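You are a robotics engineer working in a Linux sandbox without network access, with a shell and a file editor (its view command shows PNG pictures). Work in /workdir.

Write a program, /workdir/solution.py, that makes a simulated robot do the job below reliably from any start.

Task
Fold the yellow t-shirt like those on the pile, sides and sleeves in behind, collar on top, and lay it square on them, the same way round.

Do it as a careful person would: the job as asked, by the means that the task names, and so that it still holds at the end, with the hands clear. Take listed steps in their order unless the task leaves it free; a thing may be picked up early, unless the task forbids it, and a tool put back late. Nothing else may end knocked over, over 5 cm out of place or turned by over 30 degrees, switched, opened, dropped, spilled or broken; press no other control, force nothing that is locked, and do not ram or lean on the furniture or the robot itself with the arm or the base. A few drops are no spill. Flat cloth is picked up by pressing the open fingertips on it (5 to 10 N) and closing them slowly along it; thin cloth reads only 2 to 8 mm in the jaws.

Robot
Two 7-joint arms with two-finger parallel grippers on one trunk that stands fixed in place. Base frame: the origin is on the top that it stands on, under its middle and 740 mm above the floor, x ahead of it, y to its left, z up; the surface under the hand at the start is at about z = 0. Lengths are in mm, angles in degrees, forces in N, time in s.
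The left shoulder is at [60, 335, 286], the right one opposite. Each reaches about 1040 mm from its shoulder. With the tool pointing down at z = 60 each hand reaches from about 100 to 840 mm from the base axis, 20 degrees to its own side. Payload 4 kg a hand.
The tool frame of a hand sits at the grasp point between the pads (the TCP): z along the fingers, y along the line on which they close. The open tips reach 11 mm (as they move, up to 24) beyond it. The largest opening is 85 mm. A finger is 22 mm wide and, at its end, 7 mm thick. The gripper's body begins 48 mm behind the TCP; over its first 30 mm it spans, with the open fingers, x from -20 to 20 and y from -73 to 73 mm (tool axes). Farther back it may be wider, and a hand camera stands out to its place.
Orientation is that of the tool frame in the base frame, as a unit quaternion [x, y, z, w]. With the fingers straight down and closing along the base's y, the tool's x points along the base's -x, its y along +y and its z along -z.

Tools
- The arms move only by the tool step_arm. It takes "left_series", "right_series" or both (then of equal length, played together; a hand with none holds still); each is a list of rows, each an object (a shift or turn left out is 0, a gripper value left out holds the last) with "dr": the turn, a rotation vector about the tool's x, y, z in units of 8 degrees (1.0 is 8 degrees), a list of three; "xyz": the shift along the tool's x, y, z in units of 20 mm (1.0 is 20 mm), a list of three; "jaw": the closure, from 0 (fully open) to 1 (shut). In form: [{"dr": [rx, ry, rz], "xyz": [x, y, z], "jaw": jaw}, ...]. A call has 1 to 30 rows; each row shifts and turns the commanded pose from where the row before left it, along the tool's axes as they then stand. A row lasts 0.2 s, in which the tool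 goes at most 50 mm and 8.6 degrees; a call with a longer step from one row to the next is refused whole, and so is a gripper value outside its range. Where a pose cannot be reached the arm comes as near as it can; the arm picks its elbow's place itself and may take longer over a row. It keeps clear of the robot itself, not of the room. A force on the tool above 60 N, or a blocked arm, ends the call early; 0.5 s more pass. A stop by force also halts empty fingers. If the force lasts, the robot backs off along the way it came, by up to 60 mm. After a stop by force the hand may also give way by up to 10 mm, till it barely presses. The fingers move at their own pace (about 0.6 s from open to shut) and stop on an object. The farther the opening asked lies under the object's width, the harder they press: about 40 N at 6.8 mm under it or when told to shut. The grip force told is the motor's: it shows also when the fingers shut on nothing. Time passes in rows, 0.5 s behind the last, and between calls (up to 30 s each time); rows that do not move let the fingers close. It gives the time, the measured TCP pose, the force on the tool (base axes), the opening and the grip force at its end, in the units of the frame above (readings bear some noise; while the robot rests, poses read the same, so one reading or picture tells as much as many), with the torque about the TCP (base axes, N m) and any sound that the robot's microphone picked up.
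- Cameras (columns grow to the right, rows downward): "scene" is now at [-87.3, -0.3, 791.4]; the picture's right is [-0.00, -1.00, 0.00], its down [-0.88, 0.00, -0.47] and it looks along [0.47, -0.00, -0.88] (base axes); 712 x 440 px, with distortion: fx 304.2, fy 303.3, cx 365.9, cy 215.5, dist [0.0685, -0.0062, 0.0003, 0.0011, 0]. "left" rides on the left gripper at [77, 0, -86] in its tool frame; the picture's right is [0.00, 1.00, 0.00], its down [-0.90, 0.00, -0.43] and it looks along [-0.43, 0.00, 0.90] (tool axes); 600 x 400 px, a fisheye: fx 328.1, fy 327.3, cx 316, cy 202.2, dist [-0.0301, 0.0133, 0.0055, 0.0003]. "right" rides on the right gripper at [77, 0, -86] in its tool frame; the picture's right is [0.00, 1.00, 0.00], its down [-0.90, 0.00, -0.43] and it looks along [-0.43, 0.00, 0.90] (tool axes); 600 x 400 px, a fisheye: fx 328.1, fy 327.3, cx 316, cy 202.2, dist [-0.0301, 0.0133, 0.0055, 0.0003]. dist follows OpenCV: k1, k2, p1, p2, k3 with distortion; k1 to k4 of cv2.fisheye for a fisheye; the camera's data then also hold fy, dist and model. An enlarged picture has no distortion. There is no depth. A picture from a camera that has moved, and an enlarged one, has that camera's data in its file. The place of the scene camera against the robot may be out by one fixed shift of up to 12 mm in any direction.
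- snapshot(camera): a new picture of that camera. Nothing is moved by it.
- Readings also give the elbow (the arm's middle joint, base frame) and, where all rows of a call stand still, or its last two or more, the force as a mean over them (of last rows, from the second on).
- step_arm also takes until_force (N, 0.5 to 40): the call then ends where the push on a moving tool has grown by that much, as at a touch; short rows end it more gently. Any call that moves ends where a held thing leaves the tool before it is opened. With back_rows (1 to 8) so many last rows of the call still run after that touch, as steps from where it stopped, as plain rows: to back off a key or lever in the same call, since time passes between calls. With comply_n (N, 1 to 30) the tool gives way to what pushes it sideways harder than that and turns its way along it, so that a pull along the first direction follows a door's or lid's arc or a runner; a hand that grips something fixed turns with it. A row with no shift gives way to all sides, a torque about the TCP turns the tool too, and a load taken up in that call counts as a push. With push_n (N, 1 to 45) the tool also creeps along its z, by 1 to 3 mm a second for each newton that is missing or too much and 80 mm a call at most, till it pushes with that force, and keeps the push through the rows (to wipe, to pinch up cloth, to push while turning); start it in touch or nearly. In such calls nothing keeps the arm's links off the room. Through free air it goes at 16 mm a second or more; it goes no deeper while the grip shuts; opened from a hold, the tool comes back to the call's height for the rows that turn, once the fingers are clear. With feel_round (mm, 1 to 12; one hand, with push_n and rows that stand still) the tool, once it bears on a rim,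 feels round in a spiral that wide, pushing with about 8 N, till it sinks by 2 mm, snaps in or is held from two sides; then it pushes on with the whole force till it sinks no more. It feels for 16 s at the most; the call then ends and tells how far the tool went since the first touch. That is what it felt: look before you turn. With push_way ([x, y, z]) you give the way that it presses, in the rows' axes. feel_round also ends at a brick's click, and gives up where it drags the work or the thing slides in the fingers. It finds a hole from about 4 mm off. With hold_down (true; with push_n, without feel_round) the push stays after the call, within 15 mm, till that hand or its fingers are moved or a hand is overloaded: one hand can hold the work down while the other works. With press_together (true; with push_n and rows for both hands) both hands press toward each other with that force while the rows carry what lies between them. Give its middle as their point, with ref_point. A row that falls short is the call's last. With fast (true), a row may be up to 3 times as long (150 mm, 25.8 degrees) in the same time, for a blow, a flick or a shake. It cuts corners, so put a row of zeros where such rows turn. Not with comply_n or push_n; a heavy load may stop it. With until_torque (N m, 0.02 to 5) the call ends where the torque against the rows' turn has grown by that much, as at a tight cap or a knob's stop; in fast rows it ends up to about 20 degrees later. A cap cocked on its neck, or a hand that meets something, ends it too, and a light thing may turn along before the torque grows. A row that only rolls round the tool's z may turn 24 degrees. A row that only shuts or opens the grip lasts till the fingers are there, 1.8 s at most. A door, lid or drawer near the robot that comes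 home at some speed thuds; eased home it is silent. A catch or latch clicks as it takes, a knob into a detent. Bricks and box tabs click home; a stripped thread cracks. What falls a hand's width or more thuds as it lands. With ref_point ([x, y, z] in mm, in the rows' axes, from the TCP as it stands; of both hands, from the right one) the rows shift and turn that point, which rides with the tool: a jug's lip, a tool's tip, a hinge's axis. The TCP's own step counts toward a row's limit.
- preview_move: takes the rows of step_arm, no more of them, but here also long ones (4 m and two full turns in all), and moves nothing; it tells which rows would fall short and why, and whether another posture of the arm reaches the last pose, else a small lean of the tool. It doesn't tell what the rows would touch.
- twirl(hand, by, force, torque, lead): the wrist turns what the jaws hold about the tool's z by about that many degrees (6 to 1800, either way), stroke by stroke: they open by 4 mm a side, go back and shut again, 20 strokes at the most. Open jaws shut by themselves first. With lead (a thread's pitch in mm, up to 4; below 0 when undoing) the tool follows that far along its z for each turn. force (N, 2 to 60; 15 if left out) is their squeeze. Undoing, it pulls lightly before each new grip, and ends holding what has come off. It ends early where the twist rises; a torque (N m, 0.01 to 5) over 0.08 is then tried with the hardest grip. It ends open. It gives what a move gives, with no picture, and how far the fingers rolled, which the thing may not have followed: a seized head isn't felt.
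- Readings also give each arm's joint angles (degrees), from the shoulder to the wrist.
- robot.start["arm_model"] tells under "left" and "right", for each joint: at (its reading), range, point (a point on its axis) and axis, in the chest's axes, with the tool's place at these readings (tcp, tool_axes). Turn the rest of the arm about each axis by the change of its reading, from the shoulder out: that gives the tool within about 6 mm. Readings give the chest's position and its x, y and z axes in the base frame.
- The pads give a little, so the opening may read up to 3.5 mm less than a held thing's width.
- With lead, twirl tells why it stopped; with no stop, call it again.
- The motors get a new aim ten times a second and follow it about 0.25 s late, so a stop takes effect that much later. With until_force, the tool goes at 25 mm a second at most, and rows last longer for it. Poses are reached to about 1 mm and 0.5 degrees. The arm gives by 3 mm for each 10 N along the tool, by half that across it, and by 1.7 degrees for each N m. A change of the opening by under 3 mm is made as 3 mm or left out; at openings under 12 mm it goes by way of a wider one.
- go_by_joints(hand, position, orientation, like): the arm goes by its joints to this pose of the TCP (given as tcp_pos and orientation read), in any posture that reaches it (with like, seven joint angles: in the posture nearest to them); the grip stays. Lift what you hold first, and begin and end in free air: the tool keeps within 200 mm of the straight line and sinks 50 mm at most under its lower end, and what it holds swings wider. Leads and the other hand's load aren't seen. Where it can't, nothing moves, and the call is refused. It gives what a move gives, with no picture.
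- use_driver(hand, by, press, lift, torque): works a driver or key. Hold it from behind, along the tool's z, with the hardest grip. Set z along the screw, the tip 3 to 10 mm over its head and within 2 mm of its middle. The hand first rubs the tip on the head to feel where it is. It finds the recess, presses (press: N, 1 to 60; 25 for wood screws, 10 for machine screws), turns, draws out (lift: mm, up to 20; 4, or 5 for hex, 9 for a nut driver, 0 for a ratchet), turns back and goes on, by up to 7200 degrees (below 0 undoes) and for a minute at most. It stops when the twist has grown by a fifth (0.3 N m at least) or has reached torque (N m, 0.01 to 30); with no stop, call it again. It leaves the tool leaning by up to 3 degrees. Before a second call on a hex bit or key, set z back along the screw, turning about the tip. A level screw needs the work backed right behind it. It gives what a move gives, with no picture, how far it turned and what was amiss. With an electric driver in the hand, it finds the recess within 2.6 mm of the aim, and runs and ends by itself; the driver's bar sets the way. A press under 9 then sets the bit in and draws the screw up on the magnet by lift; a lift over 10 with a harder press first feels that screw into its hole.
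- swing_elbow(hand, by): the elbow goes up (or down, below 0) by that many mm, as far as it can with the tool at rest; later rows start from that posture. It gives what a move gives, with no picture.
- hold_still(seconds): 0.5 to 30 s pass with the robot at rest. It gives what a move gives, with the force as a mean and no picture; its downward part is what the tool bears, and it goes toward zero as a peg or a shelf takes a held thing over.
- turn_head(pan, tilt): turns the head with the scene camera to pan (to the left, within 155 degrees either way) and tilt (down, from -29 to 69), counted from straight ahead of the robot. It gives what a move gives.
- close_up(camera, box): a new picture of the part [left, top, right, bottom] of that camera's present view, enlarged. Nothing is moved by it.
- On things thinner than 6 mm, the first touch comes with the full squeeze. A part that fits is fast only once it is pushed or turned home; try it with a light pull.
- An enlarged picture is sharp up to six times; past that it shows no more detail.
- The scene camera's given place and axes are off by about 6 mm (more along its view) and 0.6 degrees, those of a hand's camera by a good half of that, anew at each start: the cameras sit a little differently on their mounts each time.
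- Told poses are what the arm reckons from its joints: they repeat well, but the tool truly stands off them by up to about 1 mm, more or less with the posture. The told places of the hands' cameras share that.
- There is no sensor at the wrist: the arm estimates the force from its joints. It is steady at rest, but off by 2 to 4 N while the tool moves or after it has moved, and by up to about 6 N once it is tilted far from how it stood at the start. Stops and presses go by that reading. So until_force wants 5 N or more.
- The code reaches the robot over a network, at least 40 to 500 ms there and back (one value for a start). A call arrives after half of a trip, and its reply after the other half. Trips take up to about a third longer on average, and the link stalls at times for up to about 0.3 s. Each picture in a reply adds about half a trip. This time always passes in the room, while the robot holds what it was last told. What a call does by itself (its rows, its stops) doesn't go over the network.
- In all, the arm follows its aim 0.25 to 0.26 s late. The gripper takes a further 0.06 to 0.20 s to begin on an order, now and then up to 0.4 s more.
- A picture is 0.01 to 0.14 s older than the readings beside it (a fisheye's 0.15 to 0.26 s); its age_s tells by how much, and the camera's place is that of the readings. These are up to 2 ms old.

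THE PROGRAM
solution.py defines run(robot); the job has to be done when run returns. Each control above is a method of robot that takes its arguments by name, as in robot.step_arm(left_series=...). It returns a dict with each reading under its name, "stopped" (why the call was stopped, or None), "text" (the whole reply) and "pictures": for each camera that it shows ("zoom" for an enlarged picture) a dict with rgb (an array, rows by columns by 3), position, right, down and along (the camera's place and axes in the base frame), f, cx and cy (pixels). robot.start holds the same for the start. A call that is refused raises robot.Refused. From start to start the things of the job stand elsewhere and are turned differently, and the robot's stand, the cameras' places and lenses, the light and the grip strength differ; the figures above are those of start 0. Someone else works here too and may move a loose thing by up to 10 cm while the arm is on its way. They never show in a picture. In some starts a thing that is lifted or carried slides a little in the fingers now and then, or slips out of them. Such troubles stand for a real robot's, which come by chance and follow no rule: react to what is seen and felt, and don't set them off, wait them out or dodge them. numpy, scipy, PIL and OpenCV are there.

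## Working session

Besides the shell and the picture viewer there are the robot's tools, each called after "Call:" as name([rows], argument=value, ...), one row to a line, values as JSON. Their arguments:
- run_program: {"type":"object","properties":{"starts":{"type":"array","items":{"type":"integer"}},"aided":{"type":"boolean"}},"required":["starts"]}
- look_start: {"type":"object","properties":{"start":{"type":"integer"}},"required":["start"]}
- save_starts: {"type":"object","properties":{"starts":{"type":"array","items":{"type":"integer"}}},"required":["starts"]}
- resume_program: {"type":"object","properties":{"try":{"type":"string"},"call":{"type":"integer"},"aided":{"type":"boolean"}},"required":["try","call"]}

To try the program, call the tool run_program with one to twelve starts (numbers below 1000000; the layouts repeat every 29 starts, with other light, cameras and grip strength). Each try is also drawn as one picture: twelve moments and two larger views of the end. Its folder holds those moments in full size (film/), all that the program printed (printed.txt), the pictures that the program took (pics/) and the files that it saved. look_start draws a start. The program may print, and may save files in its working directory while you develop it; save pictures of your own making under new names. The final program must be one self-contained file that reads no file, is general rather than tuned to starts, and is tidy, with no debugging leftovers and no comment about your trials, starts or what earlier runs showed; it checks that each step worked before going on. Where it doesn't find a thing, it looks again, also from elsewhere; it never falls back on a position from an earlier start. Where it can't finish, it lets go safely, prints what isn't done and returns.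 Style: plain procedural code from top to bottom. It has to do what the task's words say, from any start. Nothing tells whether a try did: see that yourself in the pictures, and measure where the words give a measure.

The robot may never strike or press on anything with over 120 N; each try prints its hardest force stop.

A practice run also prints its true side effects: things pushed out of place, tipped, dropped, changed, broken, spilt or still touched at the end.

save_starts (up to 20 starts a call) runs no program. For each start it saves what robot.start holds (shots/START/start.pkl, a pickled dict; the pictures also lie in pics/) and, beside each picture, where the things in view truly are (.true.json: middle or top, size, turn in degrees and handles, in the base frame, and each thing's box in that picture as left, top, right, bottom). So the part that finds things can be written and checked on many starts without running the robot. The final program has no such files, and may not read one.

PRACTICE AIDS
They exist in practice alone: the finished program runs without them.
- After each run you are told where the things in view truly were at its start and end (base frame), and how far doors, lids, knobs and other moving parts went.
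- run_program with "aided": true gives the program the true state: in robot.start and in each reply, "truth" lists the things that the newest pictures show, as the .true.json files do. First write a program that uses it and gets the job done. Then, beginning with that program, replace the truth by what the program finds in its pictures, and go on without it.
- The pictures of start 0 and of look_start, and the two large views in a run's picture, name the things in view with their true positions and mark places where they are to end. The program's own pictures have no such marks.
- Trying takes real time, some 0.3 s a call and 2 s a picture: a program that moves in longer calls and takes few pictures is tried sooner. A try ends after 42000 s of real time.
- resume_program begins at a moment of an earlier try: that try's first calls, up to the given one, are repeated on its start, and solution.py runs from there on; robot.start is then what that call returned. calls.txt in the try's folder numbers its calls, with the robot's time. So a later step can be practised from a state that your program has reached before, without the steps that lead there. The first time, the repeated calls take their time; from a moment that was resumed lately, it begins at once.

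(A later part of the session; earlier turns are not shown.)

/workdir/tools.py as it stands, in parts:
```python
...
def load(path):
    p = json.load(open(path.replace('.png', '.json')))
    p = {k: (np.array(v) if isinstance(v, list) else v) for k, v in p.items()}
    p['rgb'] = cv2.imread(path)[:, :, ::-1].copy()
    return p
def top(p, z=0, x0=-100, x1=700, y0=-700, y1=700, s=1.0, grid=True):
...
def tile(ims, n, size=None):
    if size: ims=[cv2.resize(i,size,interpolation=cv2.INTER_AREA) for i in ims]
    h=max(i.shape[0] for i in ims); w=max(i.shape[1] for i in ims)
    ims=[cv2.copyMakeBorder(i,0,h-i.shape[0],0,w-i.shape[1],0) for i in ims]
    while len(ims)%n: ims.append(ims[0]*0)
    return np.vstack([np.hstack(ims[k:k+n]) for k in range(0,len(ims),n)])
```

View /workdir/v/a.jpg

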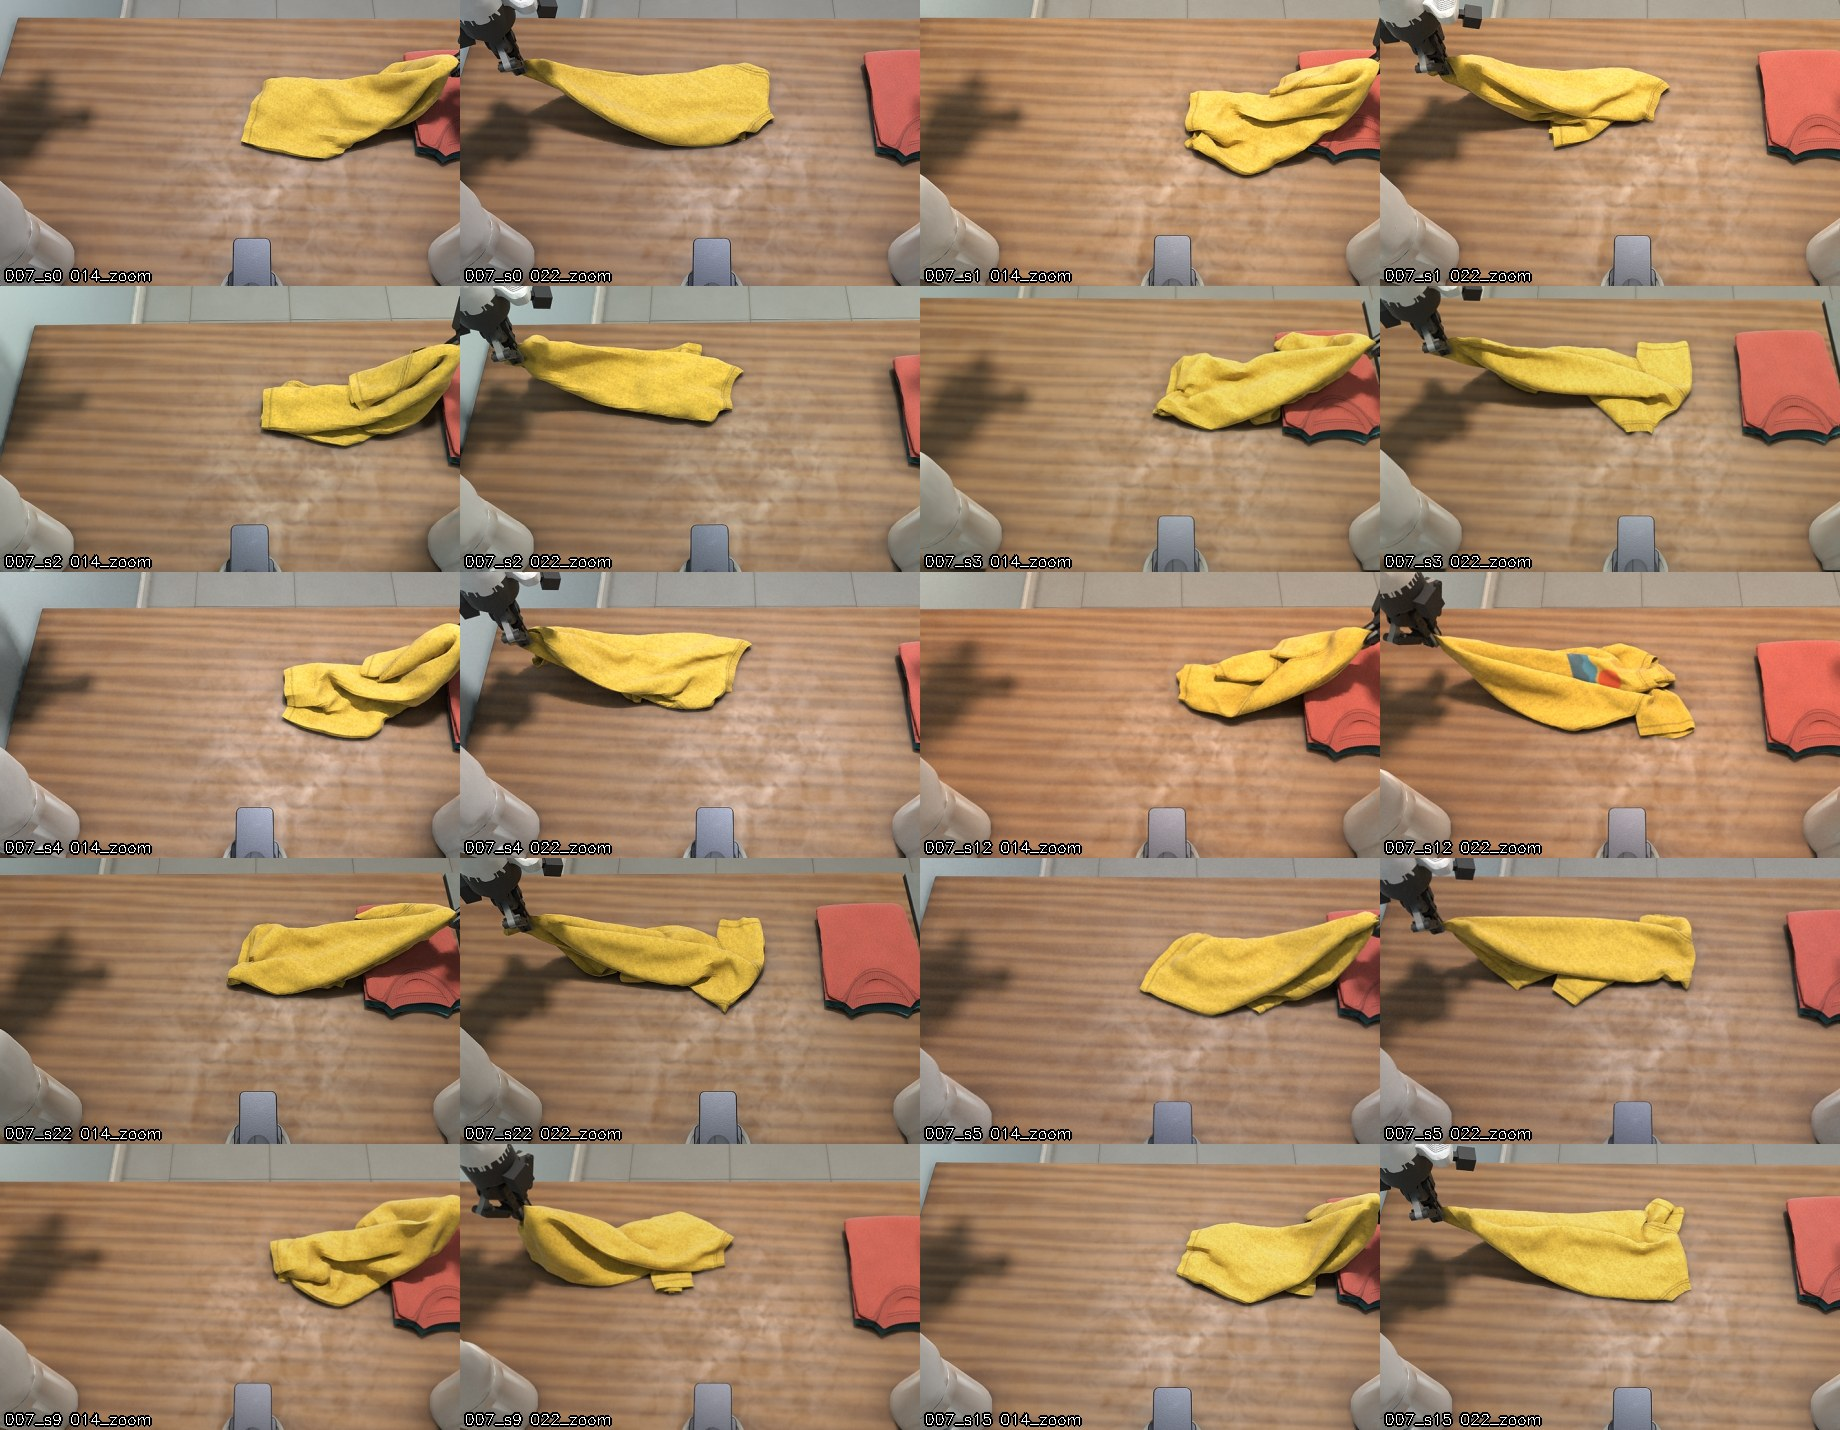

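```bash
cd /workdir; python3 - <<'E'
from tools import *
ims=[]
for s in (12,3,7,0):
    f=sorted(glob.glob(f'runs/007_start{s}/pics/*zoom.png'))[3]
    ims.append(top(load(f),z=4,x0=60,x1=520,y0=-270,y1=340,s=1.4))
cv2.imwrite('v/a.jpg',tile(ims,2),[1,90])
E
```

```text
(no output)
```

View /workdir/v/a.jpg

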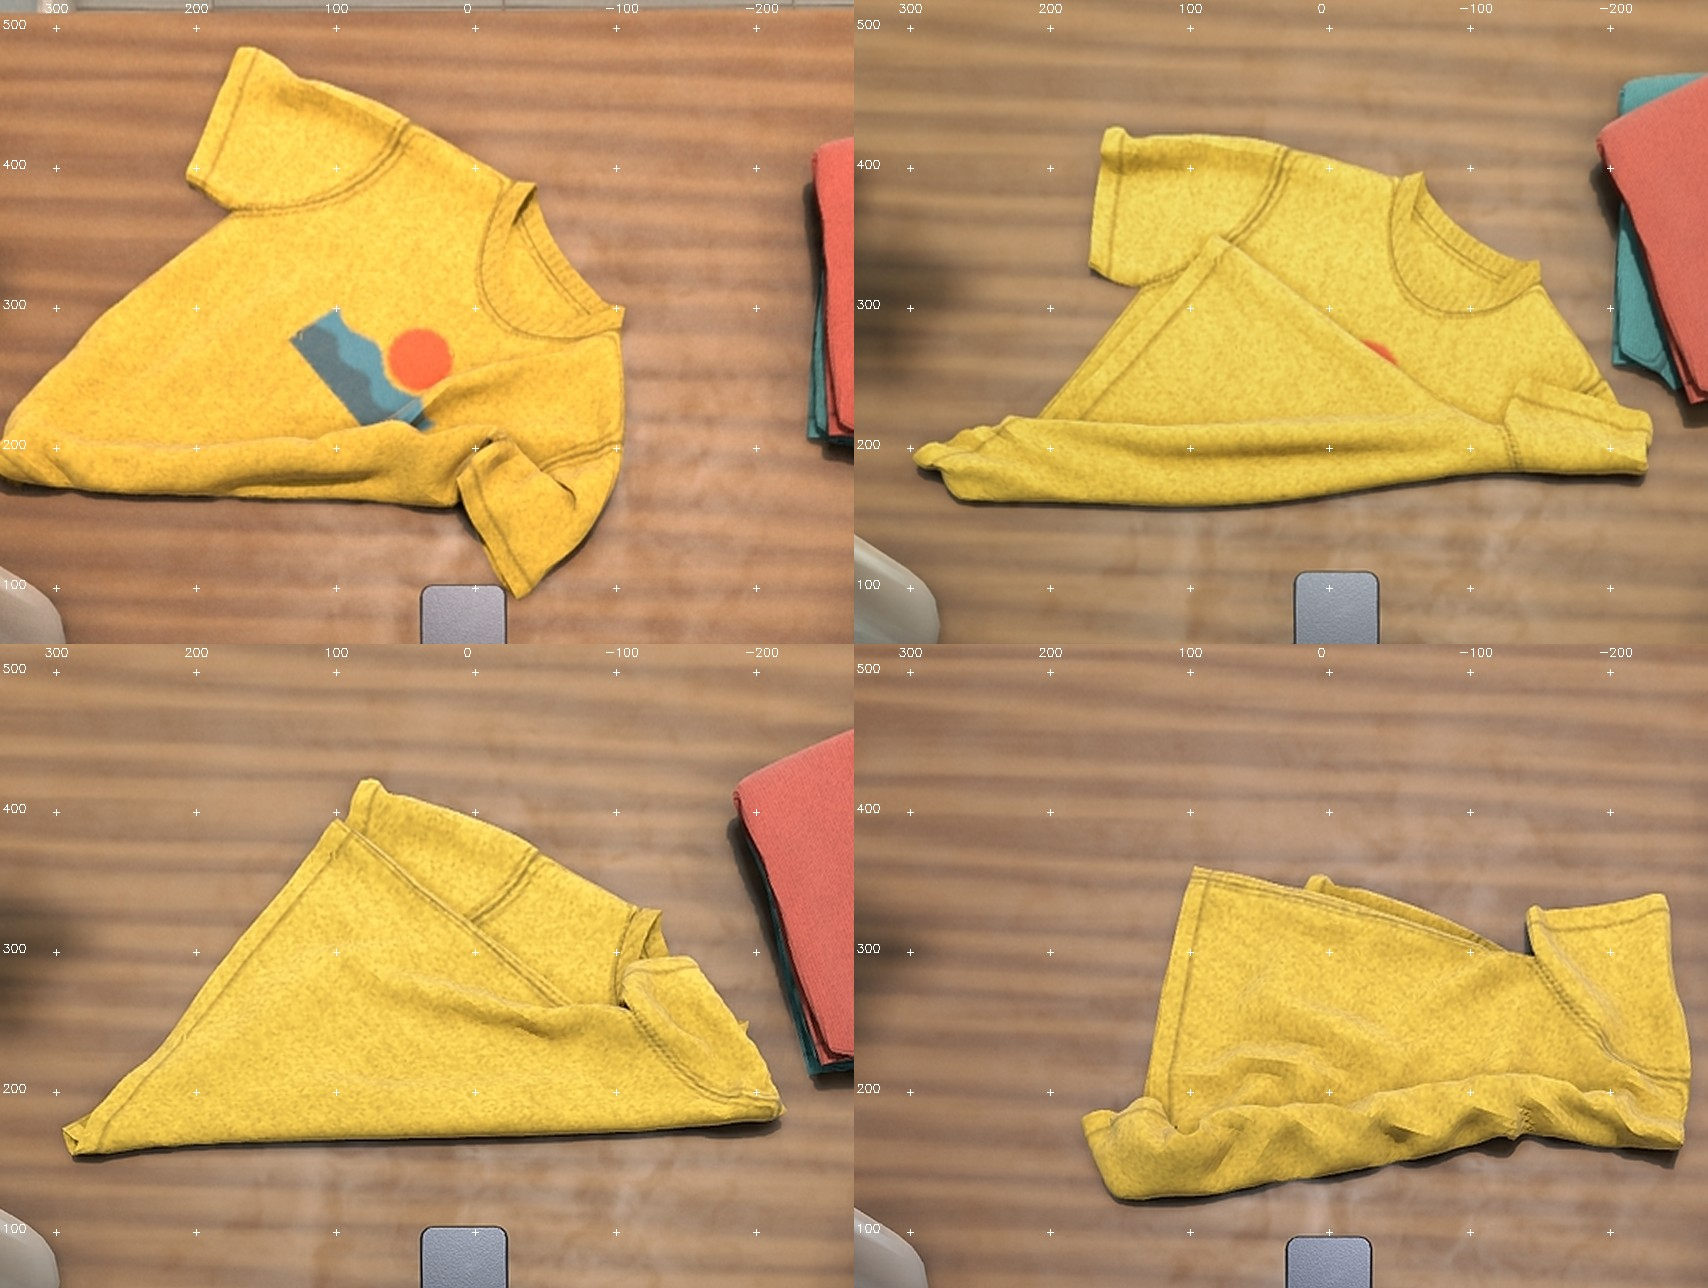

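```bash
cd /workdir; ls; cat base.py; cat exp.py
```

```text
base.py
exp.py
fake.py
mont.py
pics
runs
shots
solution.py
start0
tools.py
v
import time
import numpy as np
import cv2
from scipy.spatial.transform import Rotation as Rot

S = {}
DOWN = Rot.from_quat([0, 1, 0, 0])
SIDE = {'left': 1, 'right': -1}
HANDS = ('left', 'right')
UPPER, FORE, HAND = 421.0, 314.0, 310.0

def unit(v):
    v = np.asarray(v, float)
    return v / max(np.linalg.norm(v), 1e-9)

def bearing(v):
    return np.degrees(np.arctan2(v[1], v[0]))

def heading(a):
    return np.array([np.cos(np.radians(a)), np.sin(np.radians(a))])

def call(name, **kw):
    S['last'] = getattr(S['robot'], name)(**kw)
    return S['last']

def pose(hand):
    r = S['last']
    return np.array(r[hand + '_tcp_pos'], float), Rot.from_quat(r[hand + '_orientation'])

# an aim is [x, y, z, yaw, lean_x, lean_y]: yaw is the bearing of the camera's side, the lean swings the tips that way
def rotation(a):
    return Rot.from_rotvec(np.radians([a[5], -a[4], 0])) * Rot.from_euler('z', a[3] + 180, degrees=True) * DOWN

def strain(hand, p, lean):
    lean = np.radians(np.atleast_2d(lean))
    t = np.maximum(np.linalg.norm(lean, axis=1, keepdims=True), 1e-9)
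    z = np.hstack([lean / t * np.sin(t), -np.cos(t)])
    w = np.asarray(p) - HAND * z - [60, 335 * SIDE[hand], 286]
    d = np.linalg.norm(w, axis=1, keepdims=True)
    e = w / d
    up = np.array([0, 0, 1.0]) - e * e[:, 2:]
    up /= np.maximum(np.linalg.norm(up, axis=1, keepdims=True), 1e-9)
    a = np.clip((UPPER ** 2 - FORE ** 2 + d ** 2) / (2 * d), -UPPER, UPPER)
    elbow = e * a + up * np.sqrt(UPPER ** 2 - a ** 2)
    bend = np.degrees(np.arccos(np.clip(np.sum((w - elbow) * z, axis=1) / FORE, -1, 1)))
    d = d[:, 0]
    out = np.maximum(0, w[:, 1] - 5) if hand == 'left' else 0
    return np.maximum(0, 275 - d) + np.maximum(0, d - 690) + 4 * np.maximum(0, bend - 105) + np.maximum(0, 110 - w[:, 0]) + out

def aim(hand, p, yaw=None, lean=(0, 0), along=None):
    yaw = S[hand][3] if yaw is None else yaw
    if along is None:
        g = np.arange(-70, 71, 2.0)
        extra = np.stack(np.meshgrid(g, g), -1).reshape(-1, 2)
    else:
        extra = np.arange(-40, 41, 1.0)[:, None] * unit(along)
    best = np.argmin(np.linalg.norm(extra, axis=1) + 2 * strain(hand, p, extra + lean))
    return np.array([*p, yaw, *(extra[best] + lean)], float)

def line(goals, step=48.0, turn=8.2):
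    cur = {h: S[h] for h in goals}
    out = {h: [] for h in goals}
    for k in range(len(next(iter(goals.values())))):
        d = {h: goals[h][k] - cur[h] for h in goals}
        n = max(1, int(np.ceil(max(max(np.linalg.norm(v[:3]) / step, np.linalg.norm(v[3:]) / turn) for v in d.values()))))
        for h in goals:
            out[h] += [cur[h] + d[h] * i / n for i in range(1, n + 1)]
            cur[h] = goals[h][k]
    return out

def play(aims, jaws=None, **kw):
    """jaws: hand -> {row: opening}"""
    n = len(next(iter(aims.values())))
    for i in range(0, n, 30):
        args = {}
        for h in aims:
            p, r = S[h][:3], rotation(S[h])
            rows = []
            for k, a in enumerate(aims[h][i:i + 30], i):
                s = rotation(a)
                rows.append({'xyz': (r.inv().apply(a[:3] - p) / 20).tolist(), 'dr': (np.degrees((r.inv() * s).as_rotvec()) / 8).tolist()})
                if jaws and k in jaws.get(h, {}):
                    rows[-1]['jaw'] = float(np.clip(1 - jaws[h][k] / 85, 0, 1))
                p, r = a[:3], s
            args[h + '_series'] = rows
            S[h] = a.copy()
        r = call('step_arm', **args, **kw)
        for h in aims:
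            err = np.linalg.norm(pose(h)[0] - S[h][:3]), np.degrees((pose(h)[1].inv() * rotation(S[h])).magnitude())
            if r['stopped'] or err[0] > 8 or err[1] > 4:
                print('  off', h, np.round(err, 1), r['stopped'], S[h].round())
                sync(h)
        if r['stopped']:
            break
    return r

def sync(h):
    p, r = pose(h)
    z = r.apply([0, 0, 1.0])
    lean = unit(z[:2]) * np.degrees(np.arccos(np.clip(-z[2], -1, 1)))
    yaw = bearing((Rot.from_rotvec(np.radians([lean[1], -lean[0], 0])).inv() * r).apply([1.0, 0, 0]))
    mid = -40 * SIDE[h]
    S[h] = np.array([*p, (yaw - mid + 180) % 360 - 180 + mid, *lean])

def move(step=48.0, turn=8.2, gap=None, **kw):
    goals = {h: kw.pop(h) for h in HANDS if h in kw}
    goals = {h: g if isinstance(g, list) else [g] for h, g in goals.items()}
    n = max(map(len, goals.values()))
    goals = {h: g + [g[-1]] * (n - len(g)) for h, g in goals.items()}
    return play(line(goals, step, turn), None if gap is None else {h: {0: gap} for h in goals}, **kw)

def show(tag):
    r = S['last']
    print(f"[{tag}] t={r['t']} real={time.time()-S['t0']:.0f} stop={(r['stopped'] or '')[:60]}")
    for h in HANDS:
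        print('    ', h, S[h].round().astype(int).tolist(), 'err', (pose(h)[0]-S[h][:3]).round(1).tolist(), 'F', r[h + '_wrist_force'], 'gap', r[h + '_finger_gap'], r[h + '_gripper_force'], 'elb', np.round(r[h + '_elbow']).astype(int).tolist(), 'J', np.round(r[h + '_joint angles']).astype(int).tolist())
    for th in r.get('truth', []) or []:
        if 'yellow' in th['name']:
            S['truth'] = th
            print('     T', {k: th[k] for k in ('own_corners', 'neck', 'lies_open', 'top_z')})

def begin(robot):
    S['robot'] = robot; S['t0'] = time.time(); S['last'] = robot.start
    for h in HANDS:
        sync(h)

def tip_reach(gap):
    s = -0.0924 + gap / 114.3
    return 24 - 57.15 * (1 - np.sqrt(1 - s * s))

def project(p, P):
    d = np.asarray(P, float) - p['position']
    x, y, z = d @ p['right'], d @ p['down'], np.maximum(d @ p['along'], 1e-3)
    x, y = x / z, y / z
    k = p.get('dist')
    if p.get('model') == 'fisheye':
        r = np.maximum(np.hypot(x, y), 1e-9); t = np.arctan(r)
        s = t * (1 + k[0]*t**2 + k[1]*t**4 + k[2]*t**6 + k[3]*t**8) / r
        x, y = x*s, y*s
    elif k is not None:
        r2 = np.minimum(x*x + y*y, 4); s = 1 + k[0]*r2 + k[1]*r2**2 + k[4]*r2**3
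        x, y = x*s + 2*k[2]*x*y + k[3]*(r2+2*x*x), y*s + k[2]*(r2+2*y*y) + 2*k[3]*x*y
    return np.stack([p['cx'] + p['f']*x, p['cy'] + p.get('fy', p['f'])*y], -1)

X1, Y1 = 700, 650
def top_view(p, z=5.0):
    X, Y = np.meshgrid(X1 - np.arange(750.), Y1 - np.arange(1300.), indexing='ij')
    uv = project(p, np.stack([X, Y, X*0+z], -1)).astype(np.float32)
    return cv2.remap(p['rgb'], uv[..., 0], uv[..., 1], cv2.INTER_LINEAR)

def yellow(rgb):
    hsv = cv2.cvtColor(cv2.GaussianBlur(rgb, (0, 0), 1.0), cv2.COLOR_RGB2HSV)
    m = ((hsv[..., 0] >= 20) & (hsv[..., 0] <= 36) & (hsv[..., 1] > 140) & (hsv[..., 2] > 40)).astype(np.uint8)
    m = cv2.morphologyEx(m, cv2.MORPH_OPEN, np.ones((5, 5), np.uint8))
    n, lab, st, _ = cv2.connectedComponentsWithStats(m)
    return (lab == 1 + np.argmax(st[1:, 4])).astype(np.uint8)

def points(m):
    r, c = np.nonzero(m)
    return np.stack([X1 - r, Y1 - c], 1).astype(float)

def look():
    p = S['scene']
    uv = project(p, [[x, y, 0] for x in (40, 580) for y in (-330, 400)])
    box = [int(max(0, uv[:, 0].min())), int(max(0, uv[:, 1].min())), int(min(711, uv[:, 0].max())), int(min(439, uv[:, 1].max()))]
    z = S['robot'].close_up(camera='scene', box=box)['pictures']['zoom']
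    return points(yellow(top_view(z)))

def corner(pts, t, inset=18):
    near = pts[np.linalg.norm(pts - t, axis=1) < 45]
    u = unit(near.mean(0) - t)
    return t + u * inset, u

def tip(pts, d, inset=18):
    s = pts @ unit(d)
    return corner(pts, pts[s > s.max() - 3].mean(0), inset)

def pick_yaw(hand, line_bearing, then=0.0):
    """Yaw whose camera side lies on this line, such that a later turn by `then` stays in range too."""
    mid = -40 * SIDE[hand]
    options = [line_bearing + 180 * k for k in range(-3, 4)]
    return min(options, key=lambda y: 5 * max(0, abs(y - mid) - 140, abs(y + then - mid) - 140) + abs(y - S[hand][3]))

def pinch(grips, gap=55, layers=3.0, force=8.0):
    """grips: hand -> (xy, yaw)"""
    low = {}
    for h, (xy, yaw) in grips.items():
        a = aim(h, [*xy, 25], yaw, along=heading(yaw))
        t = np.radians(np.linalg.norm(a[4:]))
        a[:2] -= unit(a[4:]) * (20 * np.sin(t) - (6 if t > 0.05 else 0))
        a[2] = tip_reach(gap) * np.cos(t) + 11 * np.sin(t) + layers - 2.2
        low[h] = a
    up = lambda dz: np.array([0, 0, dz, 0, 0, 0.0])
    move(**{h: [a + up(90), a + up(20), a + up(7), a] for h, a in low.items()}, gap=gap)
    show('pressed')
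    aims, jaws = {}, {}
    gs = np.linspace(gap, 0, 5)[1:]
    for h, a in low.items():
        dz = np.clip((S['last'][h + '_wrist_force'][2] - force) * 0.3, -1.5, 10)
        rise = [max(tip_reach(g) - tip_reach(gap), tip_reach(gs[0]) - tip_reach(gap) + 1.05 * i) + dz for i, g in enumerate(gs)]
        aims[h] = [a + up(z) for z in rise + [rise[-1] + 1.05, rise[-1] + 2.1, rise[-1] + 8, rise[-1] + 35]]
        jaws[h] = dict(enumerate(gs))
    play(aims, jaws)
    show('pinched')
    return all(S['last'][h + '_finger_gap'] > 1.0 for h in grips)

def park(h):
    return aim(h, [400, 290, 260] if h == 'left' else [400, -400, 260], 0)

def home():
    call('turn_head', pan=0, tilt=62)
    for h in HANDS:
        a = park(h)
        call('go_by_joints', hand=h, position=a[:3].tolist(), orientation=rotation(a).as_quat().tolist(), like=[5, 10, 0, 105, 0, 60, 0])
        S[h] = a
    S['scene'] = S['robot'].snapshot(camera='scene')['pictures']['scene']

def other(h):
    return HANDS[1 - HANDS.index(h)]

def trail(h, x=350):
    """Hang the shirt from this hand and trail it out toward the other hand's side."""
    s, o = SIDE[h], other(h)
    p = S[h][:3]
    away = aim(o, [400, 290, 200] if o == 'left' else [400, -440, 200], S[o][3])
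    if o == 'left': away = aim(o, [560, 330, 150], S[o][3])
    end = 320 if h == 'left' else -340
    move(**{h: [aim(h, [p[0], p[1] * .8, 200]), aim(h, [x - 20, -s * 230, 560], lean=(0, -s * 50))], o: [away]})
    show('hang')
    move(**{h: [aim(h, [x - 10, -s * 90, 490], lean=(0, -s * 40)), aim(h, [x, end, 140], lean=(0, -s * (0 if h == 'left' else 25)))], o: [S[o], park(o)]})
    show('trailed')

def release(hands, gap=50, drift=(0, 0)):
    d = np.array([*drift, 0, 0, 0, 0.0]); up = np.array([0, 0, 1, 0, 0, 0.0])
    play({h: [S[h] + up * z + d * k for z, k in ((1.1, 0), (2.2, 0), (3.3, .3), (15, .7), (50, 1), (95, 1))] for h in hands}, {h: {0: gap} for h in hands})
def two_hand(grips, D, yc=40, depth=400, extra=110):
    """grips: hand -> (xy, u); afterwards u points at the other hand"""
    g = {}
    for h, (xy, u) in grips.items():
        then = (-90 * SIDE[h] - bearing(u) + 180) % 360 - 180
        g[h] = (xy, pick_yaw(h, bearing(u), then), then)
    ok = pinch({h: v[:2] for h, v in g.items()})
    if not ok: print('MISSED')
    spread({h: g[h][1] + g[h][2] for h in g}, D, yc, depth, extra)

def spread(yaws, D, yc, depth, extra, xe=190):
    mid = (S['left'][:3] + S['right'][:3]) / 2
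    at = lambda h, x, z, D: aim(h, [x, yc + SIDE[h] * D / 2, z], yaws[h])
    d0 = min(D, max(260, np.linalg.norm(S['left'][:3] - S['right'][:3])))
    move(**{h: [aim(h, [*S[h][:2], 150]), at(h, 480, depth, D)] for h in HANDS})
    show('lifted')
    if extra:
        move(**{h: at(h, 480, depth, D + extra) for h in HANDS}, step=10, until_force=6)
        show('taut')
        D = S['left'][1] - S['right'][1] - 6
        print('D', D)
    S['robot'].snapshot(camera='scene')
    move(**{h: [at(h, 620, depth, D), at(h, 600, 150, D), at(h, 470, 80, D), at(h, xe, 45, D)] for h in HANDS})
    show('laid')
    release(HANDS, drift=(-10, 0))
    move(**{h: aim(h, park(h)[:3]) for h in HANDS})
    show('clear')

def run(robot):
    begin(robot)
    home()
    show('home')
    pts = look()
    c = pts.mean(0)
    g, u = tip(pts, np.array(S['truth']['neck'][:2]) - c)
    yaw = pick_yaw('right', bearing(u))
    pinch({'right': (g, yaw)})
    trail('right')
    pts = look()
    g, u = tip(pts, [0, 1]); print('tip', g, u)
    pinch({'left': (g, pick_yaw('left', bearing(u), (-90 - bearing(u) + 180) % 360 - 180))})
    yl = S['left'][3] + (-90 - bearing(u) + 180) % 360 - 180
    release(['right'])
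    trail('left')
    pts = look()
    g, u = tip(pts, [0, -1]); print('tip', g, u)
    then = (90 - bearing(u) + 180) % 360 - 180
    pinch({'right': (g, pick_yaw('right', bearing(u), then))})
    D = np.linalg.norm(S['left'][:3] - S['right'][:3]); print('D0', D)
    spread({'left': yl, 'right': S['right'][3] + then}, D - 10, 40, 380, 120)
    look()
```

```bash
cd /workdir; cat tools.py; cat mont.py; cat fake.py; ls runs; ls runs/007_start0 runs/007_start0/pics
```

```text
import numpy as np, cv2, json, pickle, glob, os
def project(p, P):
    d = np.asarray(P, float) - p['position']
    x, y, z = d @ np.asarray(p['right']), d @ np.asarray(p['down']), d @ np.asarray(p['along'])
    z = np.maximum(z, 1e-3)
    x, y = x / z, y / z
    k = p.get('dist')
    if p.get('model') == 'fisheye':
        r = np.maximum(np.hypot(x, y), 1e-9); t = np.arctan(r)
        s = t * (1 + k[0]*t**2 + k[1]*t**4 + k[2]*t**6 + k[3]*t**8) / r
        x, y = x*s, y*s
    elif k is not None:
        r2 = np.minimum(x*x + y*y, 4); s = 1 + k[0]*r2 + k[1]*r2**2 + k[4]*r2**3
        x, y = x*s + 2*k[2]*x*y + k[3]*(r2+2*x*x), y*s + k[2]*(r2+2*y*y) + 2*k[3]*x*y
    return np.stack([p['cx'] + p['f']*x, p['cy'] + p.get('fy', p['f'])*y], -1)
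def load(path):
    p = json.load(open(path.replace('.png', '.json')))
    p = {k: (np.array(v) if isinstance(v, list) else v) for k, v in p.items()}
    p['rgb'] = cv2.imread(path)[:, :, ::-1].copy()
    return p
def top(p, z=0, x0=-100, x1=700, y0=-700, y1=700, s=1.0, grid=True):
    X, Y = np.meshgrid(np.arange(x1, x0, -1/s), np.arange(y1, y0, -1/s), indexing='ij')
    uv = project(p, np.stack([X, Y, X*0+z], -1)).astype(np.float32)
    im = cv2.remap(p['rgb'], uv[..., 0], uv[..., 1], cv2.INTER_CUBIC)[:, :, ::-1].copy()
    if grid:
        for x in range(int(np.ceil(x0/100))*100, int(x1), 100):
            cv2.putText(im, str(x), (2, int((x1-x)*s)), 0, .4, (255,255,255), 1)
            for y in range(int(np.ceil(y0/100))*100, int(y1), 100):
                cv2.drawMarker(im, (int((y1-y)*s), int((x1-x)*s)), (255,255,255), 0, 6)
        for y in range(int(np.ceil(y0/100))*100, int(y1), 100):
            cv2.putText(im, str(y), (int((y1-y)*s)-12, 12), 0, .4, (255,255,255), 1)
    return im
def tile(ims, n, size=None):
    if size: ims=[cv2.resize(i,size,interpolation=cv2.INTER_AREA) for i in ims]
    h=max(i.shape[0] for i in ims); w=max(i.shape[1] for i in ims)
    ims=[cv2.copyMakeBorder(i,0,h-i.shape[0],0,w-i.shape[1],0) for i in ims]
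    while len(ims)%n: ims.append(ims[0]*0)
    return np.vstack([np.hstack(ims[k:k+n]) for k in range(0,len(ims),n)])
"""mont.py ncol width  run:kind:idx,idx ...   (idx into the sorted list of that kind; 'all')"""
import sys
from tools import *
n,w=int(sys.argv[1]),int(sys.argv[2]); ims=[]
for a in sys.argv[3:]:
    run,kind,idx=a.split(':')
    for d in sorted(glob.glob('runs/'+run),key=lambda d:(d.split('_')[0],int(''.join(c for c in d.split('start')[1].split('_')[0] if c.isdigit()) or 0))):
        tv=kind.endswith('T'); k=kind.rstrip('T')
        fs=sorted(glob.glob(f'{d}/film/*.png')) if k=='film' else sorted(glob.glob(f'{d}/pics/*_{k}.png')) if k in('scene','zoom','left','right','*') else sorted(glob.glob(f'{d}/**/{k}*.*g',recursive=True))
        for i in (range(len(fs)) if idx=='all' else map(int,idx.split(','))):
            try: f=fs[i]
            except IndexError: continue
            im=top(load(f),z=5,x0=40,x1=600,y0=-500,y1=450,s=1) if tv else cv2.imread(f)
            im=cv2.resize(im,(w,int(im.shape[0]*w/im.shape[1])),interpolation=cv2.INTER_AREA)
            t=d[5:].replace('start','s')+' '+os.path.basename(f)[:-4]
            cv2.putText(im,t,(4,im.shape[0]-6),0,.5,(0,0,0),3);cv2.putText(im,t,(4,im.shape[0]-6),0,.5,(255,255,255),1)
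            ims.append(im)
cv2.imwrite('v/a.jpg',tile(ims,n),[1,88]); print(len(ims))
"""Dry run of solution.py's motion with a perfect kinematic stand-in (no cloth), to catch coding errors."""
import pickle, sys, json, numpy as np, importlib, glob
from scipy.spatial.transform import Rotation as Rot
from tools import load
class Fake:
    class Refused(Exception): pass
    def __init__(s, n=0, zooms=None):
        s.start = pickle.load(open(f'shots/{n}/start.pkl','rb'))
        s.start['truth'] = json.load(open(f'shots/{n}/pics/000_scene.true.json'))['things']
        s.r = dict(s.start); s.z = zooms or []; s.k = 0
    def turn_head(s, **k): return dict(s.r)
    def hold_still(s, **k): return dict(s.r)
    def swing_elbow(s, **k): return dict(s.r)
    def go_by_joints(s, hand, position, orientation, like=None):
        s.r[hand+'_tcp_pos']=position; s.r[hand+'_orientation']=orientation; return dict(s.r)
    def snapshot(s, camera): return {'pictures': s.start['pictures']}
    def close_up(s, camera, box):
        if not s.z: return {'pictures': {'zoom': s.start['pictures']['scene']}}
        p = load(s.z[min(s.k, len(s.z)-1)]); s.k += 1
        return {'pictures': {'zoom': p}}
    def step_arm(s, left_series=None, right_series=None, fast=False, **k):
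        json.dumps([left_series, right_series])
        if left_series and right_series: assert len(left_series)==len(right_series)
        for h, rows in (('left', left_series), ('right', right_series)):
            if not rows: continue
            assert len(rows) <= 30
            p, r = np.array(s.r[h+'_tcp_pos'], float), Rot.from_quat(s.r[h+'_orientation'])
            for w in rows:
                d, a = np.array(w.get('xyz', [0,0,0]))*20, np.array(w.get('dr', [0,0,0]))*8
                m = 3 if fast else 1
                assert np.linalg.norm(d) <= 50*m and np.linalg.norm(a) <= 8.6*m, (d, a)
                p = p + r.apply(d); r = r*Rot.from_rotvec(np.radians(a))
                if 'jaw' in w: s.r[h+'_finger_gap'] = max(4, 85*(1-w['jaw']))
            s.r[h+'_tcp_pos'], s.r[h+'_orientation'] = p.tolist(), r.as_quat().tolist()
        s.r['t'] = round(s.r['t'] + .7 + .2*len(left_series or right_series), 1)
        return dict(s.r)
if __name__ == '__main__':
    import solution
    solution.run(Fake(int(sys.argv[1]), sorted(glob.glob(sys.argv[2])) if len(sys.argv) > 2 else None))
002_start1
004_start0
005_start0
005_start3
006_start0
007_start0
007_start1
007_start12
007_start15
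007_start18
007_start2
007_start22
007_start3
007_start4
007_start5
007_start7
007_start9
runs/007_start0:
calls.txt
film
film.png
pics
printed.txt
solution.py

runs/007_start0/pics:
000_left.json
000_left.png
000_right.json
000_right.png
000_scene.json
000_scene.png
006_scene.json
006_scene.png
007_zoom.json
007_zoom.png
014_zoom.json
014_zoom.png
022_zoom.json
022_zoom.png
029_scene.json
029_scene.png
034_zoom.json
034_zoom.png
```

```bash
cd /workdir; python mont.py 3 640 '007_*:zoomT:3'; cp v/a.jpg v/b.jpg; python mont.py 3 640 '007_*:zoomT:1'
```

```text
12
12
```

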